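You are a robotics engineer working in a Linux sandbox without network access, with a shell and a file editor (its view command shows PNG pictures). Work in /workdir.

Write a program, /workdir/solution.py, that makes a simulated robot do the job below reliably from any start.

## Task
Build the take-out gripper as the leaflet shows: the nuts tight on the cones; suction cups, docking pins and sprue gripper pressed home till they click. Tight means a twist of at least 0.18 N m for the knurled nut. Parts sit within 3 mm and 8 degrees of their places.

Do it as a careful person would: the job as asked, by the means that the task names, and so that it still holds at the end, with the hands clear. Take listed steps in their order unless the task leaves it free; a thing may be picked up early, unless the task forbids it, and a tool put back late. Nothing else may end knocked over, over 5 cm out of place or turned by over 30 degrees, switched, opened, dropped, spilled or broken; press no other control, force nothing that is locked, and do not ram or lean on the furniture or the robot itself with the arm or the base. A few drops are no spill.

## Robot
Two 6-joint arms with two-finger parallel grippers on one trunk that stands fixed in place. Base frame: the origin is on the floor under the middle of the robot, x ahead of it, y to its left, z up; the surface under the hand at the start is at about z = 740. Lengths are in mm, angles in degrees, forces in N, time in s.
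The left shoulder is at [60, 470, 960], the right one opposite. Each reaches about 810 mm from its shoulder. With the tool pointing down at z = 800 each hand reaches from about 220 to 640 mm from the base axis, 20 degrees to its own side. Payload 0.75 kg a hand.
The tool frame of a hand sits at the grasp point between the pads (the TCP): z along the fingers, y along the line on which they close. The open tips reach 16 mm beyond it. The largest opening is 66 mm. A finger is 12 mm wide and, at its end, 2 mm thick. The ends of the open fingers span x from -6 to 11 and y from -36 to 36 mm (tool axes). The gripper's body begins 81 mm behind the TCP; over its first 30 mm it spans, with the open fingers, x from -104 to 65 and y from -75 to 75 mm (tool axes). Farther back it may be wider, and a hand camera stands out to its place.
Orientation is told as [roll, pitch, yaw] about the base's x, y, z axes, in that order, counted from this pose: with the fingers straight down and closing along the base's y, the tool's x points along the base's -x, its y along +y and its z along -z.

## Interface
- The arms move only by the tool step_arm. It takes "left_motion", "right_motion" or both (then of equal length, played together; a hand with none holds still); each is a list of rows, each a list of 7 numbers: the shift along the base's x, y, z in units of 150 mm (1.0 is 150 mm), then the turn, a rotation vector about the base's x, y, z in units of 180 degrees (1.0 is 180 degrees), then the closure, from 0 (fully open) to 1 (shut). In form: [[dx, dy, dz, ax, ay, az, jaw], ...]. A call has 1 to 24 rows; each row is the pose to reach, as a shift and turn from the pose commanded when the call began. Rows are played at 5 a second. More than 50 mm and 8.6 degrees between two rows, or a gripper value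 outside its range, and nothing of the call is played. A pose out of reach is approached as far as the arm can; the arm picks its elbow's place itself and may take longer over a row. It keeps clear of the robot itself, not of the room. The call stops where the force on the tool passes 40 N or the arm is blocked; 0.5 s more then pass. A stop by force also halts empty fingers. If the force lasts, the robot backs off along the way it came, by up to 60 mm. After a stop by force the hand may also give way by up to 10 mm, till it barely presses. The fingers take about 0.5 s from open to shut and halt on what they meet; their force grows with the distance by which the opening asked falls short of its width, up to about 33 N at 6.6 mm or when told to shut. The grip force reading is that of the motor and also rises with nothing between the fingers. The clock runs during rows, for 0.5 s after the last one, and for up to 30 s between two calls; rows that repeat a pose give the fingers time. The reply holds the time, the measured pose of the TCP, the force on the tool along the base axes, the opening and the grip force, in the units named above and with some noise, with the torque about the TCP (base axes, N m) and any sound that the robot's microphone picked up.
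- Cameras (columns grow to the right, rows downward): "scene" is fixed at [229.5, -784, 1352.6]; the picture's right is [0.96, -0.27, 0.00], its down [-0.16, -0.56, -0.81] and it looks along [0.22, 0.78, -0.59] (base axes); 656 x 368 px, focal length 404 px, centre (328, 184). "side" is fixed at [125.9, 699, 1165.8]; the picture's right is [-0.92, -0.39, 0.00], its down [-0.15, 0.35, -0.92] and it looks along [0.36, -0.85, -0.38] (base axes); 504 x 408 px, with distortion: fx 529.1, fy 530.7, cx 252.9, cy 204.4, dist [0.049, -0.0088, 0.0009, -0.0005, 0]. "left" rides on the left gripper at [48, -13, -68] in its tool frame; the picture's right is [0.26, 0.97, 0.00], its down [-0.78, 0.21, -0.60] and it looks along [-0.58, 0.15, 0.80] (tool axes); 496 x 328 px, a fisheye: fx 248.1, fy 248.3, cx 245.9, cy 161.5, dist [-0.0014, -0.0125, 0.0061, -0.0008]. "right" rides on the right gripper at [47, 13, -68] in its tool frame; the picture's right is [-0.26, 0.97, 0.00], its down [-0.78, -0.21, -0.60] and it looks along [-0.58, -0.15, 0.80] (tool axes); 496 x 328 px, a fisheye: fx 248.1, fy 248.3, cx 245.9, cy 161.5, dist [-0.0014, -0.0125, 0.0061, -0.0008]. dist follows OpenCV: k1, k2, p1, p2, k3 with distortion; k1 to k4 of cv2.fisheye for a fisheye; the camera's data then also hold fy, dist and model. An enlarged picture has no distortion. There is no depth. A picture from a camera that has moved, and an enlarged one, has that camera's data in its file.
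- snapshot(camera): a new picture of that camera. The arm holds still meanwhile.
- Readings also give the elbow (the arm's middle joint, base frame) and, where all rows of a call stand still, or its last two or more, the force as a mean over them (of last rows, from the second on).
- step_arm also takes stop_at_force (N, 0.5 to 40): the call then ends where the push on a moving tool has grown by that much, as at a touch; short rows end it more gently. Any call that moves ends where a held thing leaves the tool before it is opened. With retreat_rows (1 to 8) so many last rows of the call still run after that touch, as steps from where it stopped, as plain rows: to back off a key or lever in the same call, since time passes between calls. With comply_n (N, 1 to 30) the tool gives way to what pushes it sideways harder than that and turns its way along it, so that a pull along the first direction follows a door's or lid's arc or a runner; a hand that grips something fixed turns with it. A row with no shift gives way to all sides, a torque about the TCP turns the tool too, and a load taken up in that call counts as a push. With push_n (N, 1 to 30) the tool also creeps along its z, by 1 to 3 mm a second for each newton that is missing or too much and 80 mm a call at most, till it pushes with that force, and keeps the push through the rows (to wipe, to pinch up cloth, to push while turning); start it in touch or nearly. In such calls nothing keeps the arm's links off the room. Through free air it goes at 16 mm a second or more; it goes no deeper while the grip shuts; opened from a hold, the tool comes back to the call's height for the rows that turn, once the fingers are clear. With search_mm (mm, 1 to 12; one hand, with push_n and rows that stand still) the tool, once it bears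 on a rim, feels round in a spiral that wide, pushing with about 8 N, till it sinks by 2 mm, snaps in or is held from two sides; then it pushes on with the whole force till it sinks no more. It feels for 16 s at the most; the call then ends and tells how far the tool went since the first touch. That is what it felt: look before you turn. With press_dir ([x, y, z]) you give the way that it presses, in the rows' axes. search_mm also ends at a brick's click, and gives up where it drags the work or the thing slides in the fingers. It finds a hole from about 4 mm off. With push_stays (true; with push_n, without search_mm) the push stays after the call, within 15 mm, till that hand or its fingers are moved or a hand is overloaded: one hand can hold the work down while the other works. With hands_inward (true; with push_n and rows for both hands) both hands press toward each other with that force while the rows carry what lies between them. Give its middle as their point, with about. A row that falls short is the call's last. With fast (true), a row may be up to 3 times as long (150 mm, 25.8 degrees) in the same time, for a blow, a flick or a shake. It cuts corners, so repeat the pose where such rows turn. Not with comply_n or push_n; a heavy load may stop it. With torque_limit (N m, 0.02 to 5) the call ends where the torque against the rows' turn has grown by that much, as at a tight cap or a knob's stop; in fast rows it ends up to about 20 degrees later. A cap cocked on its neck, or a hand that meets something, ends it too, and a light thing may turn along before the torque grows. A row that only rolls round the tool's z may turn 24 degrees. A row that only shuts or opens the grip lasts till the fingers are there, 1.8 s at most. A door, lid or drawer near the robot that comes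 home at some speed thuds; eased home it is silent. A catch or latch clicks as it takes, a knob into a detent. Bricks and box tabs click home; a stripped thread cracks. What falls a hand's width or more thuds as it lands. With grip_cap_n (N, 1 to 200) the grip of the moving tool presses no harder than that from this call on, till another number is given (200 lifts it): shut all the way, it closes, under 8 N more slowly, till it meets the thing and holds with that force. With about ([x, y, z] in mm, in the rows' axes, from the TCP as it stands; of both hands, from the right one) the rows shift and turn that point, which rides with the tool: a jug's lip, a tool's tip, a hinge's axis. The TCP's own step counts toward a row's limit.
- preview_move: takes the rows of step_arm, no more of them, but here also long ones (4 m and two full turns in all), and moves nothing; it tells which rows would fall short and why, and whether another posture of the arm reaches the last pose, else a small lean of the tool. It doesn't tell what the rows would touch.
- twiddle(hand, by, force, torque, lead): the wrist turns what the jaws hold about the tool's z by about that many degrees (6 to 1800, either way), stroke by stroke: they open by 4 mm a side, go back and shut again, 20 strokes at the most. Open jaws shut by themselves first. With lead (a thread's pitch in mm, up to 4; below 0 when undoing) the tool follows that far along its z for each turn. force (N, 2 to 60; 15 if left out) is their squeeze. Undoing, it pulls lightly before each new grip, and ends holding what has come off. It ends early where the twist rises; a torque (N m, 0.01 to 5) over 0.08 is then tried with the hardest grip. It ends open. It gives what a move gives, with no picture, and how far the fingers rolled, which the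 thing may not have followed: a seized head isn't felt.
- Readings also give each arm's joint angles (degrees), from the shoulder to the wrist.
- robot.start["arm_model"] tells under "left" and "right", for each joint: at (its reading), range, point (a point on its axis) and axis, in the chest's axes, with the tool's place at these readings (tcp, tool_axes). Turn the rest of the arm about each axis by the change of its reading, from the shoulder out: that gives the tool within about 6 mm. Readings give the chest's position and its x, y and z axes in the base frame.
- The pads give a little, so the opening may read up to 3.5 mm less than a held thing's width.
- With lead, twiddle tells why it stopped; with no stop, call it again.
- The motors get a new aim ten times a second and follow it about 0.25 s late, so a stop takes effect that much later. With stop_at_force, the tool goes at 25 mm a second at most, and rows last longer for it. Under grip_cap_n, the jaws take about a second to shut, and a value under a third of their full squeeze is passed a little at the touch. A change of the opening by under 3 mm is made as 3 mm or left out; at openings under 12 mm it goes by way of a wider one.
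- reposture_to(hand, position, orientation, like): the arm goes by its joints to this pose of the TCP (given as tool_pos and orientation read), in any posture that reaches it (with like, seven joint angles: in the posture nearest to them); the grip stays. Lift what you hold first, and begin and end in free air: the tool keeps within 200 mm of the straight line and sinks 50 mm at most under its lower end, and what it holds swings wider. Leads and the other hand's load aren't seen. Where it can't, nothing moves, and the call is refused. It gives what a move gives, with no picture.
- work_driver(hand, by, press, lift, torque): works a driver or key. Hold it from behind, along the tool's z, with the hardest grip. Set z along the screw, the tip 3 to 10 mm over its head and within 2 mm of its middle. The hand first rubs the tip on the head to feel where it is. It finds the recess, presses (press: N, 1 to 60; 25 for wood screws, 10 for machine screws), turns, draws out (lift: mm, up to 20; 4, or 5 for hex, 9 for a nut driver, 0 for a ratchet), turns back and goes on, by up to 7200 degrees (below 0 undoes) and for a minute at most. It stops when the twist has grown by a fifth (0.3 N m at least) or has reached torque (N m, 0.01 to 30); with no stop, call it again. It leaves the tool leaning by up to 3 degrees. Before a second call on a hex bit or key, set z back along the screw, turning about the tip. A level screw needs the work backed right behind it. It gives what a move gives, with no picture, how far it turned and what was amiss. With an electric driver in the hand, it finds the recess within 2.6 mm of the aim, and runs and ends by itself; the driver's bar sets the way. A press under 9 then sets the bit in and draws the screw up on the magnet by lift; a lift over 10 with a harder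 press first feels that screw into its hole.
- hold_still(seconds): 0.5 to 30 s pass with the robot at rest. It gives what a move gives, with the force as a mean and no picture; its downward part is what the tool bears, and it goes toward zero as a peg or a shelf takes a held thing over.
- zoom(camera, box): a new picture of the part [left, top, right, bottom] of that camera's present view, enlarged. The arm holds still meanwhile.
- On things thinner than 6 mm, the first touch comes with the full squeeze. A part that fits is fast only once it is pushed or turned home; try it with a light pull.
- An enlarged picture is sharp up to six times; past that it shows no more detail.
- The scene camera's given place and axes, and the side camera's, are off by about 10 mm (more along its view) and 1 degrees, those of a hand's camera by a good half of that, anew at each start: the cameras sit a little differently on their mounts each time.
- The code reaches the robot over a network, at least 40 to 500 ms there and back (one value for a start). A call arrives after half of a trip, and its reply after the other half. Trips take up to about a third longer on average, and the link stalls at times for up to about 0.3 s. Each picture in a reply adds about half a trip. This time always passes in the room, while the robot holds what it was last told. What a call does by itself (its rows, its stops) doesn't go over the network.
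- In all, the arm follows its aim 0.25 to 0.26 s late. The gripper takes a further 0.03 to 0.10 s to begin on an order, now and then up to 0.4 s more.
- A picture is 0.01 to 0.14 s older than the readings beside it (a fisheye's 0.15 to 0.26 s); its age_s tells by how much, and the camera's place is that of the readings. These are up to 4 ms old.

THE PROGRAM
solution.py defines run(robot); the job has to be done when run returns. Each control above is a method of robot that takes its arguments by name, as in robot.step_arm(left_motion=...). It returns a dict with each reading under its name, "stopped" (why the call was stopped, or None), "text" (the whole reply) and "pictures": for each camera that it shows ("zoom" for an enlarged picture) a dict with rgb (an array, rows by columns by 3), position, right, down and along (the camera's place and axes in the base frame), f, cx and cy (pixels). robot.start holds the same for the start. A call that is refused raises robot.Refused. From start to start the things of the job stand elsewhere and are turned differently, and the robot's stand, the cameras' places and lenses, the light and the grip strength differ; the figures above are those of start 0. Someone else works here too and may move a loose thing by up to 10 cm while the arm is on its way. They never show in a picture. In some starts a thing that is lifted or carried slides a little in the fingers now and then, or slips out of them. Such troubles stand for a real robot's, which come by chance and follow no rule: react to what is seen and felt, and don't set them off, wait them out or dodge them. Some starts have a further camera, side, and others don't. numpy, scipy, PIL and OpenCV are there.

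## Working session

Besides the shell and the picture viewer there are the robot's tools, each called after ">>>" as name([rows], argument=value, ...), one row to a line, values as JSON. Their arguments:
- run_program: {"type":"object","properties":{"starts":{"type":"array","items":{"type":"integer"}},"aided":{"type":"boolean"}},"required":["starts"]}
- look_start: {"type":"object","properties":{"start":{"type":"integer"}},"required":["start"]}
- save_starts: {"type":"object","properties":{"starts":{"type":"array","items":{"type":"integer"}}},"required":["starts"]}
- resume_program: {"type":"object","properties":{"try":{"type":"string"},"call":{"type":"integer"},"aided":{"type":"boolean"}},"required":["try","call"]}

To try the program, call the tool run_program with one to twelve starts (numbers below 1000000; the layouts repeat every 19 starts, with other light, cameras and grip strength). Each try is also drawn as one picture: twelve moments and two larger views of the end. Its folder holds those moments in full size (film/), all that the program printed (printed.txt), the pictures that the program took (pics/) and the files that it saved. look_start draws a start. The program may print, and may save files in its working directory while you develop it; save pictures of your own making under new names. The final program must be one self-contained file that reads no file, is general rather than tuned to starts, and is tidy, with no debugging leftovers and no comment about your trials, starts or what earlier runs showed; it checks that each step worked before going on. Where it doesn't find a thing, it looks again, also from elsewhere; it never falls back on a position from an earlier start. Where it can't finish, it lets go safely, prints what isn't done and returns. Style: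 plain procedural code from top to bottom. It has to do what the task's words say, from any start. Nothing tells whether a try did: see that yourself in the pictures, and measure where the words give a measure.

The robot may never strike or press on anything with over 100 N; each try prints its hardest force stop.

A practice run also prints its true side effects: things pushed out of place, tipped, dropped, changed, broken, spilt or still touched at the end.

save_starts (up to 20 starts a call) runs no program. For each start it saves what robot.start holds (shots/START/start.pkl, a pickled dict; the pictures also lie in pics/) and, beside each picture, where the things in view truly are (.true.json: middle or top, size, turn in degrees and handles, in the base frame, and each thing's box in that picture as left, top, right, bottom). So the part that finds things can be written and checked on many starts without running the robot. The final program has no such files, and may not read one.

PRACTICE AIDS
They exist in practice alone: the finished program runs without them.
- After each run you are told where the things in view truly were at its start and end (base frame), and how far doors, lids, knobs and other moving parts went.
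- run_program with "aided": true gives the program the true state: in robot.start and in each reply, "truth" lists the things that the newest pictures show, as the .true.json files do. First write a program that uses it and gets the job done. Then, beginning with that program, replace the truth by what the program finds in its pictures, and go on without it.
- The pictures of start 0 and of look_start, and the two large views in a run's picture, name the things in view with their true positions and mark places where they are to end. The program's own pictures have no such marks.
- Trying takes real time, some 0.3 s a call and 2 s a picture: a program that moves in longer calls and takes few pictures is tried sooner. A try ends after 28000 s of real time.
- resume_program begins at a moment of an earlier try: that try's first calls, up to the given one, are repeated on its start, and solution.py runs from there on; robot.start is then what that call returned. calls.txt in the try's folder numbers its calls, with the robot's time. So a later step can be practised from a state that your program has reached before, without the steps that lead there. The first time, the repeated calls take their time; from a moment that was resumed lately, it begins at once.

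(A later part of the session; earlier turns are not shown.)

```bash
cd /workdir && cat src/e.py
```

```text
# ---------------------------------------------------------------- looking about

SIGHT = unit(np.array([0.0, -0.25, 1.0]))       # in the camera's axes, a little above the fingers

# Viewpoints as swing, tilt, flip, distance; and points of the table, for the left arm, as x, y, swing.
CALIBRATION = [(-15, 0, 0, 380), (0, 5, 0, 230), (50, 15, 0, 190), (-50, 25, 0, 190), (0, 35, 0, 170), (45, 30, 1, 200)]
SURVEY = [(290, 110, 0), (570, 110, 20), (570, 350, 0), (320, 350, 0)]


def side(hand):
    return np.sign(SHOULDER[hand][1])


def viewpoint(hand, target, swing, tilt, flip, distance, lowest=0.0):
    """A free tool pose whose camera looks at the target, or None."""
    arm = W.arm[hand]
    R = attitude(bearing(hand, target) - side(hand) * rad(swing), rad(tilt), flip)
    p = target - distance * (R @ arm.mount_R @ SIGHT) - R @ arm.mount_p
    for rise in range(0, 150, 10):
        there = within_reach(hand, p + rise * UP, R)
        if there[2] > lowest and clearance(placed(hand_points(FULL_OPENING), there, R)) > 22:
            return (there, R) if reachable(hand, there, R) else None
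    return None


def in_sight(hand, p, R, points):
    """The share of the points that the hand's camera would see from a pose."""
    arm = W.arm[hand]
    eye = p + R @ arm.mount_p
    rays = points[:, None] + (eye - points)[:, None] * np.linspace(0.01, 1, 40)[None, :, None]
    hidden = np.min([plate_distance(rays), leaflet_distance(rays) + 5, box_distance(rays, DECK_CENTRE, LEVEL, DECK_HALF) + 10], 0)
    return ((hidden.min(1) > 0) & (unit(points - eye) @ (R @ arm.mount_R @ SIGHT) > np.cos(rad(27)))).mean()


def viewpoints(hand, points, distance):
    """Poses from which the points can be seen, the best first."""
    target, rated = points.mean(0), []
    for swing in (0, 30, -30, 60, -60, 90, -90):
        for tilt, flip in ((0, 0), (15, 0), (30, 0), (15, 1), (30, 1), (42, 1)):
            pose = viewpoint(hand, target, swing, tilt, flip, distance)
            if pose:
                ray = pose[0] + pose[1] @ W.arm[hand].mount_p - target
                rated.append((in_sight(hand, *pose, points) + 0.3 * unit(ray)[2] - norm(ray) / 700 - abs(swing) / 2000, pose))
    return [pose for _, pose in sorted(rated, key=lambda entry: -entry[0])]


def look_from(hand, pose):
    travel(hand, *pose, rest=2)
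    return look(hand)


def find_plate(hand):
    """Sight the plate from high up, trying other aims till it is found."""
    guess = W.plate[:3].copy()
    for dx, dy in ((0, 0), (-70, 0), (70, 0), (0, 100), (0, -100), (-70, 100), (-70, -100), (70, 100), (70, -100)):
        pose = viewpoint(hand, guess + (dx, dy, 0), *CALIBRATION[0], lowest=870)
        if pose and sight_plate(look_from(hand, pose), 70 if W.sightings else 180):
            return
    raise Trouble("the base plate was not found")


def calibrate(hand):
    """Fit an arm's error model to views of the plate, then look over its side of the table."""
    use(hand)
    find_plate(hand)
    W.leaflet = np.array([W.plate[0] + 150, W.plate[1], 0.0])
    pictures, sighted = [], 0
    for settings in CALIBRATION[1:] * 2:
        pose = viewpoint(hand, W.plate[:3], *settings, lowest=870)
        if pose and sighted < len(CALIBRATION) - 1:
            view = look_from(hand, pose)
            sighted += bool(sight_plate(view, 60 if sighted < 3 else 0) or sight_plate(view, 60))
            pictures.append((hand, view.picture))
    if sighted < 3:
        raise Trouble(f"the {hand} camera could not make out the base plate")
    for x, y, swing in SURVEY:
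        pose = viewpoint(hand, np.array([x, side(hand) * y, TABLE_Z]), swing, 0, 0, 290, lowest=870)
        if pose:
            pictures.append((hand, look_from(hand, pose).picture))
    return pictures


def survey():
    pictures = calibrate("right") + calibrate("left")
    find_leaflet(make_view(*entry) for entry in pictures)
    for entry in pictures:
        notice(make_view(*entry))
    search(list(SHAPES))


def search(kinds):
    """Look round the plate and then over the table till no part of these kinds is missing."""
    near = [on_plate(np.array([x, y, TABLE_Z - PLATE_Z])) for x, y in
            ((100, 70), (100, -70), (0, 160), (0, -160), (-105, 70), (-105, -70), (130, 200), (130, -200))]
    far = [np.array([x, y, TABLE_Z]) for y in (250, -250, 430, -430) for x in (270, 450, 630)]
    last = [W.last_seen[kind] for kind in kinds if kind in W.last_seen]
    for target in last + near + far:
        if all(missing(kind) <= 0 for kind in kinds):
            return
        hand = "left" if target[1] > 0 else "right"
        log('search', hand, target, [(k, missing(k)) for k in kinds])  #D
        use(hand)
        for pose in viewpoints(hand, circle(target + 10 * UP, 20.0, 12)[0], 240)[:1]:
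            notice(look_from(hand, pose))


def inspect(hand, part, hover):
    """Find a loose part exactly, from where the hand waits over it if it can be seen from there."""
    points = part_points(part.kind, part.foot, part.R)
    poses = [hover] if in_sight(hand, *hover, points) > 0.85 else []
    for attempt in range(3):
        poses = poses or viewpoints(hand, points, 140)[:8:4]
        if not poses:
            break
        view = look_from(hand, poses.pop(0))
        notice(view)
        if not any(other is part for other in W.parts):
            break
        fit = standing_part(table_view(view, part.kind), part.kind, part.foot, 6)
        log('   inspect', part.kind, part.foot, fit and (fit.foot - part.foot, round(fit.share, 2), round(fit.scale, 1), round(fit.like.seen, 2), round(fit.like.inside, 2), round(fit.like.rim, 2)), truth(part))  #D
        if fit and fit.scale > 1.2:
            part.foot = np.r_[fit.foot[:2], part.foot[2]]
            if part.kind != "sprue":
                return
            angle, plain = jaw_turn(view, part.foot, LEVEL)
            log('   jaws', np.degrees(angle), plain)  #D
            part.R = about_z(angle)
            if plain or attempt == 2:
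                return
    forget(part)
    raise Trouble(f"a {part.kind} was not where it had been seen")


# ---------------------------------------------------------------- handling

HELD_GAP = {"cone": 34.2, "nut": 25.9, "cup": 22.0, "sprue": 20.6, "pin": 15.0}
FEELERS = [(0, 0), (0, 0), (1.6, 0), (-1.6, 0), (0, 1.6), (0, -1.6)]


def grips_it(hand, kind):
    return abs(W.arm[hand].gap - HELD_GAP[kind]) < (6.5 if kind == "cup" else 3.0)


def lifted(hand, p, R, height):
    return within_reach(hand, p + height * UP, R), R


def hover_pose(plan):
    """Where the hand waits, with its fingertips clear of the part's top."""
    top = plan.part.foot[2] + BULK[plan.part.kind][1]
    return lifted(plan.hand, plan.p, plan.R, max(top + 32 - plan.p[2], 25))


def rise(hand, height):
    p, R = true_pose(hand)
    glide(hand, *lifted(hand, p, R, height), step=10, rest=2)


def come_down(hand, p, R, start):
    """Go straight down to a pose from a height over it."""
    arm = W.arm[hand]
    over = p + start * UP if reachable(hand, p + start * UP, R, UTMOST_REACH) else lifted(hand, p, R, start)[0]
    glide(hand, over, R)
    settle(hand, over, R, 1.5, 2)
    friction = arm.friction.copy()
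    glide(hand, p + 4 * UP, R, step=8)
    settle(hand, p, R, 1.2, 3)
    say('down', hand, p)  #D
    if norm(true_pose(hand)[0] - p) > 4:
        arm.friction = friction
        raise Trouble(f"the {hand} fingers met something on their way down")


def see_in_hand(view, doubt):
    """Measure how the held part sits between the fingers; doubt is by how many mm it may have slid."""
    arm = W.arm[view.hand]
    kind, (p, R) = arm.held.kind, true_pose(view.hand, view.q)
    pinch = np.interp(arm.gap, (21.3, 25.3), (0.85, 1.0)) if kind == "cup" else 1.0
    for slid in (doubt, 3 * doubt):
        spread = [slid, 0.9, slid, rad(0.5), rad((3.0 if kind == "cup" else 1.5) * slid), rad(0.5)]
        fit = fit_part(view, kind, p + R @ arm.grip.foot, R @ arm.grip.R, R, spread, 2.5 * slid, pinch)
        log('   inhand', kind, arm.grip.foot, fit and (R.T @ (fit.foot - p) - arm.grip.foot, np.degrees(turn_vector(R.T @ fit.R @ arm.grip.R.T)), round(fit.edges.good.mean(), 2), fit.edges.good.sum()))  #D
        if fit and fit.edges.good.mean() > 0.5 and fit.edges.good.sum() > 15:
            angle, plain = jaw_turn(view, fit.foot, fit.R) if kind == "sprue" else (0.0, False)
            if kind == 'sprue': log('   jaws', np.degrees(angle), plain, truth(arm.held))  #D
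            arm.grip = SimpleNamespace(kind=kind, foot=R.T @ (fit.foot - p), R=R.T @ fit.R @ about_z(angle * plain))
            return True
    return False


def take(plan):
    hand, part, arm = plan.hand, plan.part, W.arm[plan.hand]
    hover = hover_pose(plan)
    order_opening(hand, OPENING[part.kind])
    travel(hand, *hover)
    come_down(hand, plan.p, plan.R, hover[0][2] - plan.p[2] - 8)
    set_opening(hand, 0)
    say('shut', hand, plan.p)  #D
    if not grips_it(hand, part.kind):
        set_opening(hand, OPENING[part.kind])
        raise Trouble(f"the fingers did not shut on the {part.kind}")
    p, R = true_pose(hand)
    arm.held = part
    arm.grip = SimpleNamespace(kind=part.kind, foot=R.T @ (part.foot - p) * (1, 0, 1), R=R.T @ part.R)
    arm.grip.R = turn(np.cross(arm.grip.R[:, 2], arm.grip.R[:, 2] * (1, 0, 1))) @ arm.grip.R
    glide(hand, p + 20 * UP, R, step=7)
    rise(hand, 25)
    see_in_hand(look(hand), 1.5)


def slide(plan):
    """Put a corner of the shut fingers into a part's bore and draw the part over the table."""
    hand, part = plan.hand, plan.part
    order_opening(hand, 0)
    travel(hand, *hover_pose(plan))
    glide(hand, plan.p + 11 * UP, plan.R, step=8)
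    glide(hand, plan.p + 7 * UP, plan.R, step=2)
    aim(hand, plan.p + 7 * UP, plan.R, plan.corner, 0.7)
    say('over bore', hand, plan.p)  #D
    glide(hand, plan.p, plan.R, step=2, free=False)
    say('in bore', hand, plan.p)  #D
    shot(part.foot)  #D
    drive(hand, [joints_for(hand, plan.p, plan.R)], rest=1, free=False, push=3.0)
    say('pressing', hand, plan.p)  #D
    glide(hand, plan.p + plan.shift, plan.R, step=5, free=False, push=3.0)
    say('slid', hand, plan.p + plan.shift)  #D
    p, R = true_pose(hand)
    part.foot = np.r_[(p + R @ plan.corner)[:2], part.foot[2]]
    shot(part.foot)  #D
    glide(hand, *lifted(hand, p, R, 8), step=3, free=False)
    rise(hand, 25)


def foot_height(hand):
    return W.arm[hand].held.foot[2] - W.plate[2]


def press_home(hand, p, R):
    """Push straight down, harder and harder, till the part clicks."""
    for force in (5, 9, 13, 17, 21):
        clicked = W.clicked
        goal = joints_for(hand, np.r_[p[:2], true_pose(hand)[0][2] - 1.5], R)
        drive(hand, [goal] * 2, rest=2, free=False, push=force)
        say(f'push {force} {foot_height(hand):.1f}', hand, p)  #D
        if clicked:
            break
    drive(hand, [W.arm[hand].q] * 2, free=False)
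    return W.clicked


def lead_home(hand, place, pose_at):
    """Lower the held part from just over its stud or hole; tells whether it has got where it should."""
    kind, entry = place.kind, ENTRY[place.kind]
    if kind in ("cone", "nut"):
        glide(hand, *pose_at(entry - 8), step=3, free=False)
        say(f'entering {foot_height(hand):.1f}', hand, pose_at(entry - 8)[0])  #D
        if foot_height(hand) > entry - 4:
            return False
        end = THREAD_START if kind == "nut" else HOME[kind]
        glide(hand, *pose_at(end + 8), step=5, free=False)
        glide(hand, *pose_at(end - 1), step=3, free=False, rest=1)
        if foot_height(hand) > end + 1.5:
            drive(hand, [joints_for(hand, *pose_at(end))] * 2, rest=1, free=False, push=5.0)
            drive(hand, [W.arm[hand].q] * 2, free=False)
        say(f'lowered {foot_height(hand):.1f}', hand, pose_at(end)[0])  #D
        return foot_height(hand) < end + 4
    W.clicked = False
    glide(hand, *pose_at(entry - 3), step=2, free=False)
    say(f'entering {foot_height(hand):.1f}', hand, pose_at(entry - 3)[0])  #D
    for force in (4, 7):
        if foot_height(hand) > entry - 2.5:
            drive(hand, [joints_for(hand, *pose_at(foot_height(hand) - 1.5))] * 2, rest=2, free=False, push=force)
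            say(f'nudge {force} {foot_height(hand):.1f}', hand, pose_at(entry)[0])  #D
    if foot_height(hand) > entry - 2.5: seek(hand, place, pose_at)  #D
    if foot_height(hand) > entry - 2.5:
        return False
    if place.final:
        return W.clicked or press_home(hand, *pose_at(HOME[kind]))
    for _ in range(3):
        if foot_height(hand) > place.point[2] + 1.5:
            drive(hand, [joints_for(hand, *pose_at(place.point[2]))] * 2, rest=1, free=False, push=4.0)
    drive(hand, [W.arm[hand].q] * 2, free=False)
    return foot_height(hand) < -3.5


def let_go(hand, place):
    arm = W.arm[hand]
    part, arm.held = arm.held, None
    if place.point[2] > -20:
        part.foot, part.R = place_pose(place)
        part.foot[2] += THREAD_START - HOME["nut"] if part.kind == "nut" else 0
    else:
        part.foot, part.R = np.r_[part.foot[:2], TABLE_Z], LEVEL
    part.place = place if place.final else None
    set_opening(hand, OPENING[part.kind])
    p, R = true_pose(hand)
    glide(hand, p + 12 * UP, R, step=6)
    rise(hand, max(part.foot[2] + BULK[part.kind][1], W.plate[2] + STUD_HEIGHT if place.final else 0) + 20 - p[2])
    return part


def put(hand, place):
    """Carry the held part to a place and leave it there."""
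    arm = W.arm[hand]
    scores = rate_putting(hand, arm.grip, place, BARELY)
    if place.kind == "sprue":
        scores[np.arange(len(SPINS)) % (len(SPINS) // 2) > 0] = NEVER
    if scores.max() == NEVER:
        raise Trouble(f"the {place.kind} can't be brought to its place as it is held")
    spin, offset = SPINS[scores.argmax()], np.zeros(3)

    def pose_at(height):
        foot, R = place_pose(place)
        return tool_pose(arm.grip, foot + offset + (height - place.point[2]) * UP, R @ spin)

    if place.point[2] < -20:
        travel(hand, *lifted(hand, *pose_at(place.point[2]), 35))
        glide(hand, *pose_at(place.point[2] + 6), step=8)
        glide(hand, *pose_at(place.point[2] - 0.5), step=2, free=False, rest=1)
        say('set down', hand, pose_at(place.point[2])[0])  #D
        return let_go(hand, place)
    entry = ENTRY[place.kind]
    for attempt, feeler in enumerate(FEELERS):
        view = look_from(hand, lifted(hand, *pose_at(entry), 24))
        if getattr(W, 'sought', 0): take_over(hand); W.sought = False; log('   lag after', np.round(np.degrees(arm.friction[:, 0]), 2).tolist())  #D
        seen = sight_plate(view)
        see_in_hand(view, 1.0 if attempt == 0 else 2.0)
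        offset = np.r_[feeler, 0.0] + (0.7 * seeming_shift(view, seen, place.point + (entry - place.point[2]) * UP) if seen else 0)
        if attempt == 0: offset = offset + 2.2 * about_z(W.robot.n)[:, 0]  #D
        glide(hand, *pose_at(entry + 9), step=6)
        glide(hand, *pose_at(entry + 5), step=2)
        aim(hand, *pose_at(entry + 5), arm.grip.foot)
        log('   aimed', offset, about_z(-W.plate[3]) @ (arm.held.foot - W.plate[:3]) - place.point)  #D
        if lead_home(hand, place, pose_at):
            return let_go(hand, place)
        shot(arm.held.foot)  #D
        glide(hand, *pose_at(entry + 8), step=4, free=False)
    raise Trouble(f"the {place.kind} would not go into its place")


def seeming_shift(view, seen, point):
    """How far from where the model has it a point of the plate appeared in a picture."""
    return view.p + view.R @ seen.R.T @ (point - seen.p) - on_plate(point)


def height_in_place(view, part):
    """The height of a mounted part's foot over the plate, or None where it can't be made out."""
    fit = fit_part(view, part.kind, part.foot, part.R, LEVEL, [0.5, 0.5, 4.0, FIXED, FIXED, FIXED], 5)
    like = fit and likeness(view, part.kind, fit.foot, fit.R)
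    log('   in place', part.kind, fit and (fit.foot - on_plate(part.place.point), round(fit.edges.good.mean(), 2), fit.edges.good.sum(), round(like.inside, 2)), truth(part))  #D
    if fit is None or fit.edges.good.sum() < 12 or fit.edges.good.mean() < 0.3 or like.inside < 0.3:
        return None
    return fit.foot[2] - W.plate[2]


def tighten(nut):
    """Run a nut down its stud, stroke by stroke, till it sits on its cone and the fingers slip round it."""
    hand, grip, first, sweep = plan_strokes(place_pose(nut.place)[0])
    upright = abs(grip.R[0, 2]) < 0.01
    log('tighten', hand, np.degrees([np.arcsin(grip.R[0, 2]), first, sweep]))  #D

    def pose_at(spin, rise=0.0):
        return tool_pose(grip, nut.foot + rise * UP, about_z(spin))

    def swing(end, sink=0.0, **options):
        axes = true_pose(hand)[1] @ grip.R
        start = first - sweep / 2 + wrap(np.arctan2(axes[1, 0], axes[0, 0]) - first + sweep / 2)
        count = int(abs(end - start) / rad(21 if options.get("fast") else 7.3)) + 1
        way = zip(np.linspace(start, end, count + 1)[1:], np.linspace(0, -sink, count + 1)[1:])
        drive(hand, [joints_for(hand, *pose_at(*step)) for step in way], **options)

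    def stroke(start, angle, **options):
        """Grip, turn and let go; gives the torque that was read at the end, or None if the turn was stopped."""
        swing(start, fast=upright)
        settle(hand, *pose_at(start), 1.3, 3)
        set_opening(hand, 0)
        if not grips_it(hand, "nut"):
            raise Trouble("the fingers did not shut on the nut")
        sink = min(THREAD_PITCH * angle / (2 * np.pi), nut.foot[2] - W.plate[2] - HOME["nut"])
        try:
            swing(start - angle, sink, free=False, push=2.0, **options)
            torque = W.reply[hand + "_ft_torque"][2]
            nut.foot[2] -= sink
        except Trouble:
            torque = None
        say('stroke %d' % np.degrees(angle), hand, pose_at(start - angle)[0]); log('      grip', W.reply[hand + '_grip_force'], np.degrees(W.arm[hand].q[5]))  #D
        set_opening(hand, OPENING["nut"] + 4)
        return torque

    use(hand)
    order_opening(hand, OPENING["nut"] + 4)
    nut.foot[:2] = place_pose(nut.place)[0][:2]
    stud_top = W.plate[2] + STUD_HEIGHT
    sight_plate(look_from(hand, lifted(hand, *pose_at(first), stud_top + 18 - nut.foot[2])))
    come_down(hand, *pose_at(first), stud_top + 6 - nut.foot[2])
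    idle, turned, seated_stalls = [], 0.0, 0
    while turned < rad(4000):
        for _ in range(int(np.ceil(rad(235) / sweep))):
            torque = stroke(first, sweep, torque_limit=0.14, fast=upright)
            turned += sweep
            if torque is None or (idle and torque > np.median(idle) + 0.14):
                torque = None
                break
            idle.append(torque)
        height = height_in_place(look(hand), nut)
        if height is not None:
            nut.foot[2] = W.plate[2] + max(height, HOME["nut"])
        if torque is None:
            torques = [stroke(first - min(phase, sweep - LAST_STROKE), LAST_STROKE, rest=1) for phase in rad([0, 12, 24])]
            twists = [torque - np.median(idle or [0.08]) for torque in torques if torque is not None]
            log('   twists', np.round(twists, 2).tolist(), np.median(idle or [0.08]))  #D
            height = height_in_place(look(hand), nut)
            seated_stalls += height is None or height < HOME["nut"] + 2
            if seated_stalls >= (1 if max(twists, default=0) > TIGHT_TWIST + 0.04 else 3):
                nut.foot[2], nut.tight = W.plate[2] + HOME["nut"], True
                return rise(hand, stud_top + 18 - nut.foot[2])
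    raise Trouble("a nut would not run down its stud")
```

```bash
cd /workdir && cat src/b.py src/b2.py
```

```text
# ---------------------------------------------------------------- pictures

WIDE = (70.0, 0.0, 420.0, 250.0)

# The base plate, measured from the middle of its top face.
TABLE_Z, PLATE_Z = 740.0, 790.0
PLATE_HALF = np.array([67.5, 120.0])
STUDS = [np.array([x, y, 0.0]) for x in (42.0, -42.0) for y in (43.5, -43.5)]
STUD_HEIGHT, TIP_FOOT, TIP_RADIUS = 56.25, 42.0, 3.45
HOLES, HOLE_RADIUS = [np.array([0.0, y, 0.0]) for y in (-100.0, 0.0, 100.0)], 5.25
PLATE_SPREAD = np.array([100.0, 100.0, 2.0, rad(4)])


def picture_axes(picture):
    U, _, V = np.linalg.svd(np.column_stack([picture["right"], picture["down"], picture["along"]]))
    return U @ V


def ramp(x, low, high):
    return np.clip((x - low) / (high - low), 0, 1).astype(np.float32)


def table_colour(rgb):
    x = rgb[::4, ::4].reshape(-1, 3) + 1.0
    u, v = np.log(x[:, 0] / x[:, 1]), np.log(x[:, 1] / x[:, 2])
    brown = (u > 0.12) & (u < 0.55) & (v > 0.12) & (v < 0.55) & (x[:, 0] > 50)
    return np.median(x[brown], 0) if brown.sum() > 150 else np.array([160.0, 120.0, 88.0])


def make_view(hand, picture):
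    """A picture with its camera's pose and, for each material, how much every pixel looks like it."""
    arm = W.arm[hand]
    R = picture_axes(picture) @ arm.mount_R.T
    q = inverse(hand, picture["position"] - R @ arm.mount_p, R)
    rgb = picture["rgb"].astype(np.float32)
    table = table_colour(rgb)
    soft = cv2.GaussianBlur(rgb, (0, 0), 0.8) + 6
    u = np.log(soft[..., 0] / soft[..., 1]) - np.log(table[0] / table[1])
    v = np.log(soft[..., 1] / soft[..., 2]) - np.log(table[1] / table[2])
    light = soft.mean(2) / table.mean()
    looks = {"plate": ramp(u + v, 0, -0.55) * ramp(light, 0.35, 0.75) * ramp(u + v, -1.15, -0.9),
             "gold": ramp(v, -0.15, 0.45) * ramp(u, 0.35, 0.15) * ramp(u, -0.4, -0.25),
             "white": ramp(u + v, -0.05, -0.4) * ramp(light, 0.4, 0.75) * ramp(u + v, -1.0, -0.75),
             "red": ramp(u, 0.1, 0.6) * ramp(v, 0.35, 0.15),
             "blue": ramp(u, -0.3, -0.75) * ramp(v, -0.35, -0.6),
             "green": ramp(u, -0.3, -0.75) * ramp(v, -0.25, -0.05),
             "table": ramp(np.hypot(u, v), 0.3, 0.18),
             "any": np.full(u.shape, 0.6, np.float32)}
    black = (light < 0.45) & (np.abs(u + 0.22) < 0.25) & (np.abs(v + 0.25) < 0.25)
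    fingers = cv2.morphologyEx(black.astype(np.uint8), cv2.MORPH_OPEN, np.ones((13, 13)))
    p, R = true_camera(hand, q)
    return SimpleNamespace(hand=hand, q=q, p=p, R=R, f=picture["f"], rgb=rgb, looks=looks, light=light, hidden=None,
                           centre=np.array([picture["cx"], picture["cy"]]) - 0.5, picture=picture,
                           free=cv2.dilate(fingers, np.ones((7, 7))) == 0)


def look(hand):
    return make_view(hand, W.robot.zoom(camera=hand, box=list(WIDE))["pictures"]["zoom"])


def project(view, X):
    d = (X - view.p) @ view.R
    return d[..., :2] / np.maximum(d[..., 2:], 1.0) * view.f + view.centre, d[..., 2]


def in_picture(view, uv, depth, border=3):
    height, width = view.light.shape
    return (depth > 20) & (uv > border).all(-1) & (uv < [width - 1 - border, height - 1 - border]).all(-1)


def sample(image, uv):
    uv = uv.astype(np.float32)
    return cv2.remap(image, uv[..., 0], uv[..., 1], cv2.INTER_LINEAR, borderMode=cv2.BORDER_REPLICATE)


def step_down(F):
    return (F[:, 2:-14] + F[:, 4:-12] + F[:, 6:-10] - F[:, 10:-6] - F[:, 12:-4] - F[:, 14:-2]) / 3


def find_edges(view, uv, normal, material, reach, fringe):
    """How far along its normal the edge of the material lies from each point, and how clear it is.

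    A shiny part mirrors its surroundings in a fringe of so many pixels; there any sharp edge counts.
    """
    t = np.arange(-reach - 4 - fringe, reach + 4.01, 0.5)
    points = uv[:, None] + normal[:, None] * t[None, :, None]
    F = np.zeros(points.shape[:2], np.float32)
    for name in set(material):
        F[material == name] = sample(view.looks[name], points[material == name])
    drop, t = step_down(F), t[8:-8]
    if fringe:
        colour = np.log(sample(view.rgb, points) + 12)
        sharp = np.linalg.norm(colour[:, 5:-11] + colour[:, 7:-9] - colour[:, 9:-7] - colour[:, 11:-5], axis=2)
        behind = np.max([np.roll(F, k, 1) for k in range(2 * fringe + 1)], 0)[:, 6:-10]
        drop = 0.4 * np.maximum(drop, 0) + 0.6 * np.tanh(sharp / 0.5) * behind * (1 - 0.6 * F[:, 14:-2])
        drop, t = drop[:, 2 * fringe:], t[2 * fringe:]
    best = np.argmax(drop * (1 - 0.4 * (t / reach) ** 2), 1)
    near = np.arange(-3, 3.01, 0.5)
    C = sample(view.rgb, uv[:, None] + normal[:, None] * (t[best][:, None] + near)[..., None])
    contrast = unit(C[:, :3].mean(1) - C[:, -3:].mean(1))
    weight = np.maximum(-np.einsum("ntc,nc->nt", np.diff(C, axis=1), contrast), 0) ** 2 + 1e-6
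    return t[best] + (weight * (near[1:] - 0.25)).sum(1) / weight.sum(1), drop[np.arange(len(uv)), best]


def measure_edges(view, X, tangent, outward, material, reach, fringe=0):
    """Compare the edges of a model with the picture; the Jacobian is that of a shift of each point."""
    uv, depth = project(view, X)
    seen = in_picture(view, uv, depth)
    seen[seen] = view.free[uv[seen, 1].astype(int), uv[seen, 0].astype(int)]
    if seen.sum() < 8:
        return None
    X, uv, depth = X[seen], uv[seen], depth[seen]
    normal = unit(project(view, X + 0.1 * tangent[seen])[0] - uv)[:, ::-1] * [1, -1]
    normal *= np.sign(((project(view, X + 0.1 * outward[seen])[0] - uv) * normal).sum(1))[:, None]
    offset, strength = find_edges(view, uv, normal, material[seen], reach, fringe)
    J = np.column_stack([normal, -((uv - view.centre) * normal).sum(1) / view.f]) * (view.f / depth)[:, None]
    return SimpleNamespace(X=X, uv=uv, offset=offset, strength=strength, J=J @ view.R.T)


def robust_step(edges, J, reach, prior, so_far):
    """One step of a fit to edges, of which some may be false."""
    step, spread = np.zeros(J.shape[1]), max(0.6, reach / 4)
    for k in range(8):
        miss = (edges.offset - J @ step) / (spread * (3 if k < 2 else 1))
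        weight = ramp(edges.strength, 0.08, 0.28) / (1 + miss ** 2) ** 2 / spread ** 2
        edges.information = J.T @ (J * weight[:, None])
        step = np.linalg.solve(edges.information + prior, J.T @ (weight * edges.offset) - prior @ so_far)
    edges.good = (np.abs(edges.offset - J @ step) < 1.2) & (edges.strength > 0.15)
    return step


def circle(centre, radius, n, R=np.eye(3)):
    a = np.arange(n) * 2 * np.pi / n
    outward = np.outer(np.cos(a), R[:, 0]) + np.outer(np.sin(a), R[:, 1])
    return centre + radius * outward, np.cross(R[:, 2], outward), outward


def frustum_outline(eye, foot, R, z0, r0, z1, r1, n=24):
    """Points, tangents and outward directions along the outline of a frustum."""
    axis, slope, pieces = R[:, 2], (r0 - r1) / (z1 - z0), []
    for z, r, sign in ((z0, r0, -1), (z1, r1, 1)):
        X, tangent, outward = circle(foot + z * axis, r, n, R)
        face_seen = (eye - X) @ axis * sign > 0
        rim = face_seen != (((eye - X) * (outward + slope * axis)).sum(1) > 0)
        pieces.append((X[rim], tangent[rim], np.where(face_seen[rim, None], outward[rim], sign * axis)))
    e = (eye - foot - z0 * axis) @ R
    cosine = (r0 - slope * e[2]) / max(np.hypot(e[0], e[1]), 1e-6)
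    if abs(cosine) < 0.97:
        m = max(1, int((z1 - z0) / 1.5))
        for sign in (1, -1):
            a = np.arctan2(e[1], e[0]) + sign * np.arccos(cosine)
            outward = R @ [np.cos(a), np.sin(a), 0]
            low, high = foot + z0 * axis + r0 * outward, foot + z1 * axis + r1 * outward
            pieces.append((low + np.outer((np.arange(m) + 0.5) / m, high - low),
                           np.tile(unit(high - low), (m, 1)), np.tile(outward, (m, 1))))
    return [np.vstack(x) for x in zip(*pieces)]


# ---------------------------------------------------------------- the plate, and the arms' errors

def on_plate(point):
    return W.plate[:3] + about_z(W.plate[3]) @ point


def plate_edges(eye):
    """The plate's rim, its holes and the brass tips of its studs."""
    R, pieces = about_z(W.plate[3]), []
    corners = [on_plate(np.r_[PLATE_HALF * s, 0]) for s in ((1, 1), (-1, 1), (-1, -1), (1, -1))]
    for a, b in zip(corners, corners[1:] + corners[:1]):
        m, along = int(norm(b - a) / 4), unit(b - a)
        pieces.append((a + np.outer((np.arange(m) + 0.5) / m, b - a), np.tile(along, (m, 1)),
                       np.tile(np.cross(along, UP), (m, 1)), ["plate"] * m))
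    for hole in HOLES:
        X, tangent, outward = circle(on_plate(hole), HOLE_RADIUS, 16)
        pieces.append((X, tangent, -outward, ["plate"] * 16))
    for stud in STUDS:
        foot, top = on_plate(stud), STUD_HEIGHT - 2
        X, tangent, outward = frustum_outline(eye, foot, R, TIP_FOOT + 1, TIP_RADIUS, top, TIP_RADIUS)
        keep = np.abs(tangent[:, 2]) > 0.5
        pieces.append((X[keep], tangent[keep], outward[keep], ["gold"] * keep.sum()))
        X, tangent, outward = frustum_outline(eye, foot, R, top, TIP_RADIUS, STUD_HEIGHT, TIP_RADIUS - 1.2, 16)
        keep = ((eye - X) * (X - foot))[:, :2].sum(1) < 0
        pieces.append((X[keep], tangent[keep], outward[keep], ["gold"] * keep.sum()))
    return [np.concatenate(x) for x in zip(*pieces)]


def fit_camera(view, reaches, shift, swing):
    """The view with its camera moved so that the plate falls on its picture."""
    fitted, x = SimpleNamespace(**vars(view)), np.zeros(6)
    prior = np.diag([shift ** -2] * 3 + [swing ** -2] * 3)
    for reach in reaches:
        edges = measure_edges(fitted, *plate_edges(fitted.p), reach)
        if edges is None:
            return None
        x += robust_step(edges, -np.column_stack([edges.J, np.cross(edges.X - fitted.p, edges.J)]), reach, prior, x)
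        fitted.p, fitted.R = view.p + x[:3], turn(x[3:]) @ view.R
    fitted.edges = edges
    return fitted


def search_plate(view, span):
    """Look for the plate's shape in a top view of the picture, then fit the camera to it."""
    def grid(half_x, half_y):
        return np.meshgrid(np.arange(-half_x, half_x + 1, 2.5), np.arange(-half_y, half_y + 1, 2.5), indexing="ij")

    gx, gy = grid(100 + span, 150 + span)
    uv, depth = project(view, W.plate[:3] + np.stack([gx, gy, 0 * gx], -1))
    top = sample((view.looks["plate"] * 2 - 1) * view.free, uv) * in_picture(view, uv, depth)
    tx, ty = grid(100, 150)
    guesses = []
    for yaw in rad([-8, -4, 0, 4, 8]):
        for scale in (0.9, 1.0, 1.1):
            local = np.stack([tx, ty, 0 * tx], -1) @ about_z(yaw + W.plate[3]) / scale
            outside = (np.abs(local[..., :2]) - PLATE_HALF).max(-1)
            shape = np.select([outside < -18, outside < 0, outside < 18], [0.3, 1.0, -1.0]) / scale ** 2
            score = cv2.matchTemplate(top.astype(np.float32), shape.astype(np.float32), cv2.TM_CCORR)
            i, j = np.unravel_index(score.argmax(), score.shape)
            guesses.append((score[i, j], i * 2.5 - span, j * 2.5 - span, yaw, scale))
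    fits = []
    for _, dx, dy, yaw, scale in sorted(guesses, reverse=True)[:4]:
        moved = SimpleNamespace(**vars(view))
        moved.p = W.plate[:3] + about_z(-yaw) @ (view.p - W.plate[:3] - [dx, dy, 0]) / scale
        moved.R = about_z(-yaw) @ view.R
        fits.append(fit_camera(moved, (20, 14, 9, 6, 4, 3, 2), 30.0, rad(6)))
    return max(filter(None, fits), key=lambda fit: fit.edges.good.sum(), default=None)


def fit_models():
    """Fit both arms' error models and the plate's place to all sightings of the plate."""
    n = len(ARM_SPREAD)
    spread = np.r_[ARM_SPREAD, ARM_SPREAD, PLATE_SPREAD]
    for sweep in range(4):
        x = np.r_[W.arm["left"].model, W.arm["right"].model, W.plate]
        H = np.diag(spread ** -2)
        g = H @ (np.r_[np.zeros(2 * n), W.plate[:2], PLATE_Z, 0] - x)
        for seen in W.sightings:
            p, R = true_camera(seen.hand, seen.q)
            _, tool, axes, points = chain(seen.hand, seen.q + joint_errors(seen.hand, seen.q))
            joints = np.vstack([np.cross(axes, p - points).T, axes.T])
            zero, first = np.zeros((3, 3)), HANDS.index(seen.hand) * n
            J = np.zeros((6, 2 * n + 4))
            J[:, first:first + n] = np.hstack([joints, joints[:, 1:3] * weight_torques(seen.q),
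                                               np.block([[tool, zero, np.eye(3)], [zero, tool, zero]])])
            J[:3, -4:-1] = -np.eye(3)
            J[:, -1] = -np.r_[np.cross(UP, p - W.plate[:3]), UP]
            seen.miss = np.r_[on_plate(seen.p) - p, turn_vector(about_z(W.plate[3]) @ seen.R @ R.T)]
            weight = seen.weight / (1 + seen.miss @ seen.weight @ seen.miss / 25) ** (0.5 if sweep else 0)
            H, g = H + J.T @ weight @ J, g + J.T @ weight @ seen.miss
        x += np.linalg.solve(H, g)
        W.arm["left"].model, W.arm["right"].model, W.plate = x[:n], x[n:2 * n], x[2 * n:]
    W.covariance = np.linalg.inv(H)


def sight_plate(view, span=0):
    """Use the plate in a picture to improve the error model; gives the camera as fitted, or None."""
    clear = without(view, raised_parts(view))
    fitted = search_plate(clear, span) if span else fit_camera(clear, (7, 5, 3, 2), 4.0, rad(1.5))
    if fitted is None or fitted.edges.good.sum() < max(60, 0.4 * len(fitted.edges.good)):
        log('   no plate', fitted and (fitted.edges.good.sum(), len(fitted.edges.good)))  #D
        return None
    own = np.linalg.inv(fitted.edges.information + 1e-6 * np.eye(6)) * 4
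    back = about_z(-W.plate[3])
    seen = SimpleNamespace(hand=view.hand, q=view.q, p=back @ (fitted.p - W.plate[:3]), R=back @ fitted.R,
                           weight=np.linalg.inv(own + np.diag([0.3 ** 2] * 3 + [rad(0.08) ** 2] * 3)))
    W.sightings.append(seen)
    fit_models()
    view.p, view.R = true_camera(view.hand, view.q)
    log('   plate', fitted.edges.good.sum(), len(fitted.edges.good), seen.miss[:3], np.degrees(seen.miss[3:]))  #D
    return seen

# ---------------------------------------------------------------- the parts in pictures

# Outlines as (height, radius) from the foot up.
SHAPES = {"cone": [(0, 17.9), (12, 17.9), (22, 13)],
          "nut": [(0, 13), (14, 13)],
          "cup": [(0, 9), (13, 9), (13.01, 13), (17.5, 7.5), (26, 14.3)],
          "sprue": [(12, 11), (58, 11)],
          "pin": [(13, 8), (73, 8), (83, 4)]}
MATERIAL = {"cone": "white", "nut": "red", "cup": "blue", "sprue": "green", "pin": "gold"}
INNER_RIMS = {"cone": (5.45, 13.0)}
TABLE_AROUND = {"cone": 0.7, "nut": 0.7, "cup": 0.55, "sprue": 0.5, "pin": 0.0}
JAW_CENTRES, JAW_HALF = np.array([[0, 5.5, 69.0], [0, -5.5, 69.0]]), np.array([3.8, 2.2, 11.0])
LEVEL = np.eye(3)
FIXED = 1e-4
RACK_FLOOR = 745.0


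def middle_of(kind):
    return np.array([0, 0, (SHAPES[kind][0][0] + SHAPES[kind][-1][0]) / 2])


def part_outline(kind, eye, foot, R):
    shape = SHAPES[kind]
    pieces = [frustum_outline(eye, foot, R, *a, *b, 48) for a, b in zip(shape, shape[1:]) if b[0] - a[0] > 0.1]
    X, tangent, outward = [np.vstack(x) for x in zip(*pieces)]
    beside = (X + 0.4 * outward - foot) @ R
    ray = beside[:, None] + unit((X - eye) @ R)[:, None] * np.arange(-40, 40.1, 0.7)[None, :, None]
    radius = np.interp(ray[..., 2], *zip(*shape), left=0, right=0)
    clear = (np.hypot(ray[..., 0], ray[..., 1]) >= radius).all(1)
    pieces = [(X[clear], tangent[clear], outward[clear], [MATERIAL[kind]] * clear.sum())]
    top = foot + shape[-1][0] * R[:, 2]
    if norm(eye - top) < 130 and unit(eye - top) @ R[:, 2] > 0.3:
        pieces += [(*circle(top, radius, 24, R), ["any"] * 24) for radius in INNER_RIMS.get(kind, ())]
    return [np.concatenate(x) for x in zip(*pieces)]


def fit_part(view, kind, foot, R, frame, spread, reach, pinch=1.0):
    """Fit a part's pose to its outline; spread tells how far it may shift and turn along the frame's axes.

    A soft part is squeezed along the frame's y to the share of its width that pinch gives.
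    """
    squeeze = frame @ np.diag([1.0, pinch, 1.0]) @ frame.T
    x, prior = np.zeros(6), np.diag(np.asarray(spread, float) ** -2)
    middle = middle_of(kind)
    fit = SimpleNamespace(kind=kind, foot=foot, R=R)
    scale = view.f / norm(foot + R @ middle - view.p)
    for reach in np.geomspace(max(reach * scale, 4), 2.5, 6):
        X, tangent, outward, material = part_outline(kind, np.linalg.solve(squeeze, view.p - fit.foot), 0 * UP, fit.R)
        edges = measure_edges(view, fit.foot + X @ squeeze, tangent @ squeeze, outward, material, reach, int(3 * scale) + 1)
        if edges is None:
            return None
        lever = edges.X - fit.foot - fit.R @ middle
        x += robust_step(edges, np.hstack([edges.J @ frame, np.cross(lever, edges.J) @ frame]), reach, prior, x)
        fit.R = turn(frame @ x[3:]) @ R
        fit.foot = foot + R @ middle + frame @ x[:3] - fit.R @ middle
    fit.edges, fit.share, fit.scale = edges, edges.good.sum() / len(X), scale
    return fit


def paint_hull(view, mask, points):
    uv, depth = project(view, points)
    if depth.min() > 5:
        cv2.fillConvexPoly(mask, cv2.convexHull((uv * 8).round().clip(-1e5, 1e5).astype(np.int32)), 1, shift=3)


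def silhouette(view, kind, foot, R):
    mask = np.zeros(view.light.shape, np.uint8)
    rings = [circle(foot + z * R[:, 2], r, 16, R)[0] for z, r in SHAPES[kind]]
    for a, b in zip(rings, rings[1:]):
        paint_hull(view, mask, np.vstack([a, b]))
    return mask


def without(view, mask):
    return SimpleNamespace(**dict(vars(view), free=view.free & ~mask))


def raised_parts(view):
    """The pixels of the parts that are mounted or in a hand."""
    mask = np.zeros(view.light.shape, np.uint8)
    for part in W.parts:
        if not is_loose(part):
            mask |= silhouette(view, part.kind, part.foot, part.R)
    return cv2.dilate(mask, np.ones((7, 7))) > 0


def behind_plate(view):
    """The pixels in which the plate, or something raised, hides the table."""
    if view.hidden is None:
        mask = np.zeros(view.light.shape, np.uint8)
        for x in np.linspace(-1, 1, 5)[:-1]:
            for y in np.linspace(-1, 1, 7)[:-1]:
                paint_hull(view, mask, np.array([on_plate(np.r_[(PLATE_HALF + 1.5) * (x + dx, y + dy), z])
                                                 for dx in (0, 1 / 2) for dy in (0, 1 / 3) for z in (0, -13)]))
        for stud in STUDS:
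            paint_hull(view, mask, np.vstack([circle(on_plate(stud + z * UP), 6.5, 8)[0] for z in (0, STUD_HEIGHT)]))
        view.hidden = (mask > 0) | raised_parts(view)
    return view.hidden


def likeness(view, kind, foot, R):
    """The share of a part that could be seen, how much of that has its colour, and the same for a rim round it."""
    mask = silhouette(view, kind, foot, R)
    width = 2 * int(2.5 * view.f / norm(foot - view.p)) + 5
    rim = (cv2.dilate(mask, np.ones((width, width))) > cv2.dilate(mask, np.ones((3, 3)))) & view.free
    inside = (mask > 0) & view.free
    uv, depth = project(view, part_points(kind, foot, R))
    if inside.sum() < 15 or rim.sum() < 15:
        return SimpleNamespace(seen=0.0, inside=0.0, rim=0.0, table=0.0, bare=0.0)
    colour, table = view.looks[MATERIAL[kind]], view.looks["table"]
    return SimpleNamespace(seen=inside.sum() / mask.sum() * in_picture(view, uv, depth).mean(),
                           inside=colour[inside].mean(), rim=colour[rim].mean(),
                           table=table[rim].mean(), bare=table[inside].mean())


def table_view(view, kind):
    """The view without the pixels in which a loose part of this kind can't be made out."""
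    return without(view, raised_parts(view) if kind == "sprue" else behind_plate(view))


def blobs(view, kind, floor):
    """Where a part's middle would be, at its height over the floor, for each patch of its colour."""
    mask = ((view.looks[MATERIAL[kind]] > 0.5) & view.free).astype(np.uint8)
    count, _, stats, centres = cv2.connectedComponentsWithStats(cv2.morphologyEx(mask, cv2.MORPH_OPEN, np.ones((3, 3))))
    for area, centre in zip(stats[1:, cv2.CC_STAT_AREA], centres[1:]):
        ray = view.R @ np.r_[(centre - view.centre) / view.f, 1.0]
        if ray[2] < -0.4 * norm(ray):
            depth = (floor + middle_of(kind)[2] - view.p[2]) / ray[2]
            point = view.p + depth * ray
            if 100 < area * (depth / view.f) ** 2 / norm(ray) < 2600 and 180 < point[0] < 800 and abs(point[1]) < 620:
                yield point


def standing_part(view, kind, foot, reach):
    """The fit of a part that stands upright near this point, if there is one."""
    best = None
    for _ in range(3):
        fit = fit_part(view, kind, foot, LEVEL, LEVEL, [reach, reach, 0.3, FIXED, FIXED, FIXED], reach)
        if fit is None:
            break
        fit.like = likeness(view, kind, fit.foot, LEVEL)
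        fit.quality = fit.share * fit.like.inside * min(fit.scale, 2.0)
        best = fit if best is None or fit.quality > best.quality else best
        if norm(fit.foot - foot) < reach / 3:
            break
        foot = np.r_[fit.foot[:2], foot[2]]
    if best and best.share > 0.3 and best.like.seen > 0.45 and best.like.inside > 0.5 and best.like.rim < 0.3:
        return best
    return None


def is_loose(part):
    return part.place is None and not any(W.arm[hand].held is part for hand in HANDS)


def loose_parts(kind):
    return [part for part in W.parts if part.kind == kind and is_loose(part)]


def forget(part):
    W.parts[:] = [other for other in W.parts if other is not part]
    W.last_seen[part.kind] = np.r_[part.foot[:2], TABLE_Z]


def missing(kind):
    """How many parts of a kind are not accounted for."""
    return sum(place.kind == kind for place in W.places) - sum(part.kind == kind for part in W.parts)


def notice(view):
    """Bring the list of loose parts up to date with a picture."""
    for kind in SHAPES:
        if not loose_parts(kind) and missing(kind) <= 0:
            continue
        open_view, floor = table_view(view, kind), RACK_FLOOR if kind == "pin" else TABLE_Z
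        for part in loose_parts(kind):
            like = likeness(open_view, kind, part.foot, part.R)
            if like.seen > 0.7 and like.inside < 0.1 and like.bare > 0.75:
                forget(part)
        for point in blobs(open_view, kind, floor):
            fit = standing_part(open_view, kind, np.r_[point[:2], floor], 12)
            if fit is None or fit.like.table < TABLE_AROUND[kind] or leaflet_distance(fit.foot) < 5:
                continue
            fit.foot[2] = floor
            known = [part for part in loose_parts(kind) if norm(part.foot - fit.foot) < (35 if kind == "sprue" else 25)]
            if not known:
                W.parts.append(SimpleNamespace(kind=kind, foot=fit.foot, R=LEVEL, place=None, quality=fit.quality,
                                               setbacks=0, tight=False))
            elif fit.quality > min(known[0].quality, 0.7):
                known[0].foot, known[0].quality = fit.foot, fit.quality


def jaw_edges(eye):
    """Points on those edges of the sprue gripper's jaws that can be seen from a point, and their directions."""
    points, tangents = [], []
    for centre in JAW_CENTRES:
        for axis, count in enumerate((6, 4, 10)):
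            for signs in ((1, 1), (1, -1), (-1, 1), (-1, -1)):
                corner = np.insert(signs, axis, 0)
                if corner[2] >= 0 and ((eye - centre) * corner > JAW_HALF * np.abs(corner)).any():
                    points.append(centre + JAW_HALF * (corner + np.outer(np.linspace(-0.8, 0.8, count), LEVEL[axis])))
                    tangents += [LEVEL[axis]] * count
    points = np.vstack(points)
    rays = points[:, None] + unit(eye - points)[:, None] * np.arange(1, 30, 1.5)[:, None]
    seen = np.min([box_distance(rays, centre, LEVEL, JAW_HALF).min(1) for centre in JAW_CENTRES], 0) > -0.2
    return points[seen], np.array(tangents)[seen]


def jaw_turn(view, foot, R):
    """By how much the sprue gripper is turned from these axes, and whether that was plain to see."""
    colour = cv2.GaussianBlur(np.log(view.rgb + 15), (0, 0), 0.8)
    scale = view.f / norm(foot + BULK["sprue"][1] * R[:, 2] - view.p)

    def rate(angle, middle, half, pitch):
        line, axes = np.arange(-half, half + pitch / 2, pitch), R @ about_z(angle)
        shifts = middle + np.stack(np.meshgrid(line, line), -1).reshape(-1, 2)
        points, tangents = jaw_edges((view.p - foot) @ axes)
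        uv, depth = project(view, foot + points @ axes.T)
        along = project(view, foot + (points + tangents) @ axes.T)[0] - uv
        length = np.linalg.norm(along, axis=1) * np.where(tangents[:, 2], 2.0, 1.2) * in_picture(view, uv, depth)
        normal, uv = unit(along)[:, ::-1] * [1, -1], uv + shifts[:, None]
        step = np.linalg.norm(sample(colour, uv + normal) - sample(colour, uv - normal), axis=-1)
        scores = np.tanh(step / 0.6) @ length / np.sqrt(150 * scale * length.sum() + 1)
        return scores.max(), angle, tuple(shifts[scores.argmax()])

    coarse = sorted((rate(angle, 0, round(2.5 * scale), 1.0) for angle in rad(np.arange(-90, 90, 4))), reverse=True)
    score, angle, _ = max(rate(angle + more, shift, 1.5, 0.5)
                          for _, angle, shift in coarse[:3] for more in rad(np.arange(-3, 3.1, 0.5)))
    return angle, score > max(entry[0] for entry in coarse if abs(wrap(entry[1] - angle, np.pi)) > rad(14)) + 0.055


def find_leaflet(views):
    """Place the leaflet's front edge on the border of the bare table behind the plate."""
    def ground(xs, ys):
        gx, gy = np.meshgrid(np.arange(*xs, 3.0), np.arange(*ys, 3.0), indexing="ij")
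        return np.stack([gx, gy, 0 * gx], -1)

    area = ground((40, 380), (-420, 420)) + [*W.plate[:2], TABLE_Z]
    bare = np.full(area.shape[:2], -2.0, np.float32)
    for view in views:
        uv, depth = project(view, area)
        seen = in_picture(view, uv, depth) & (sample((view.free & ~behind_plate(view)).astype(np.float32), uv) > 0.9)
        bare[seen] = np.maximum(bare, 2 * sample(cv2.blur(view.looks["table"], (5, 5)), uv) - 1)[seen]
    bare[bare < -1] = 0
    patch, guesses = ground((-75, 120), (-270, 270)), []
    for yaw in rad(np.arange(-14, 14.1, 1)):
        x, y, _ = np.moveaxis(patch @ about_z(yaw), -1, 0)
        outside = np.maximum(-x, np.abs(y) - LEAFLET_HALF_WIDTH)
        shape = np.sign(outside) * (np.abs(outside) < 24) * (x < 70)
        score = cv2.matchTemplate(bare, shape.astype(np.float32), cv2.TM_CCORR)
        i, j = np.unravel_index(score.argmax(), score.shape)
        guesses.append((score[i, j], *(area[i, j] - patch[0, 0])[:2], yaw))
    W.leaflet = np.array(max(guesses)[1:]) - [LEAFLET_LIP, 0, 0]
```

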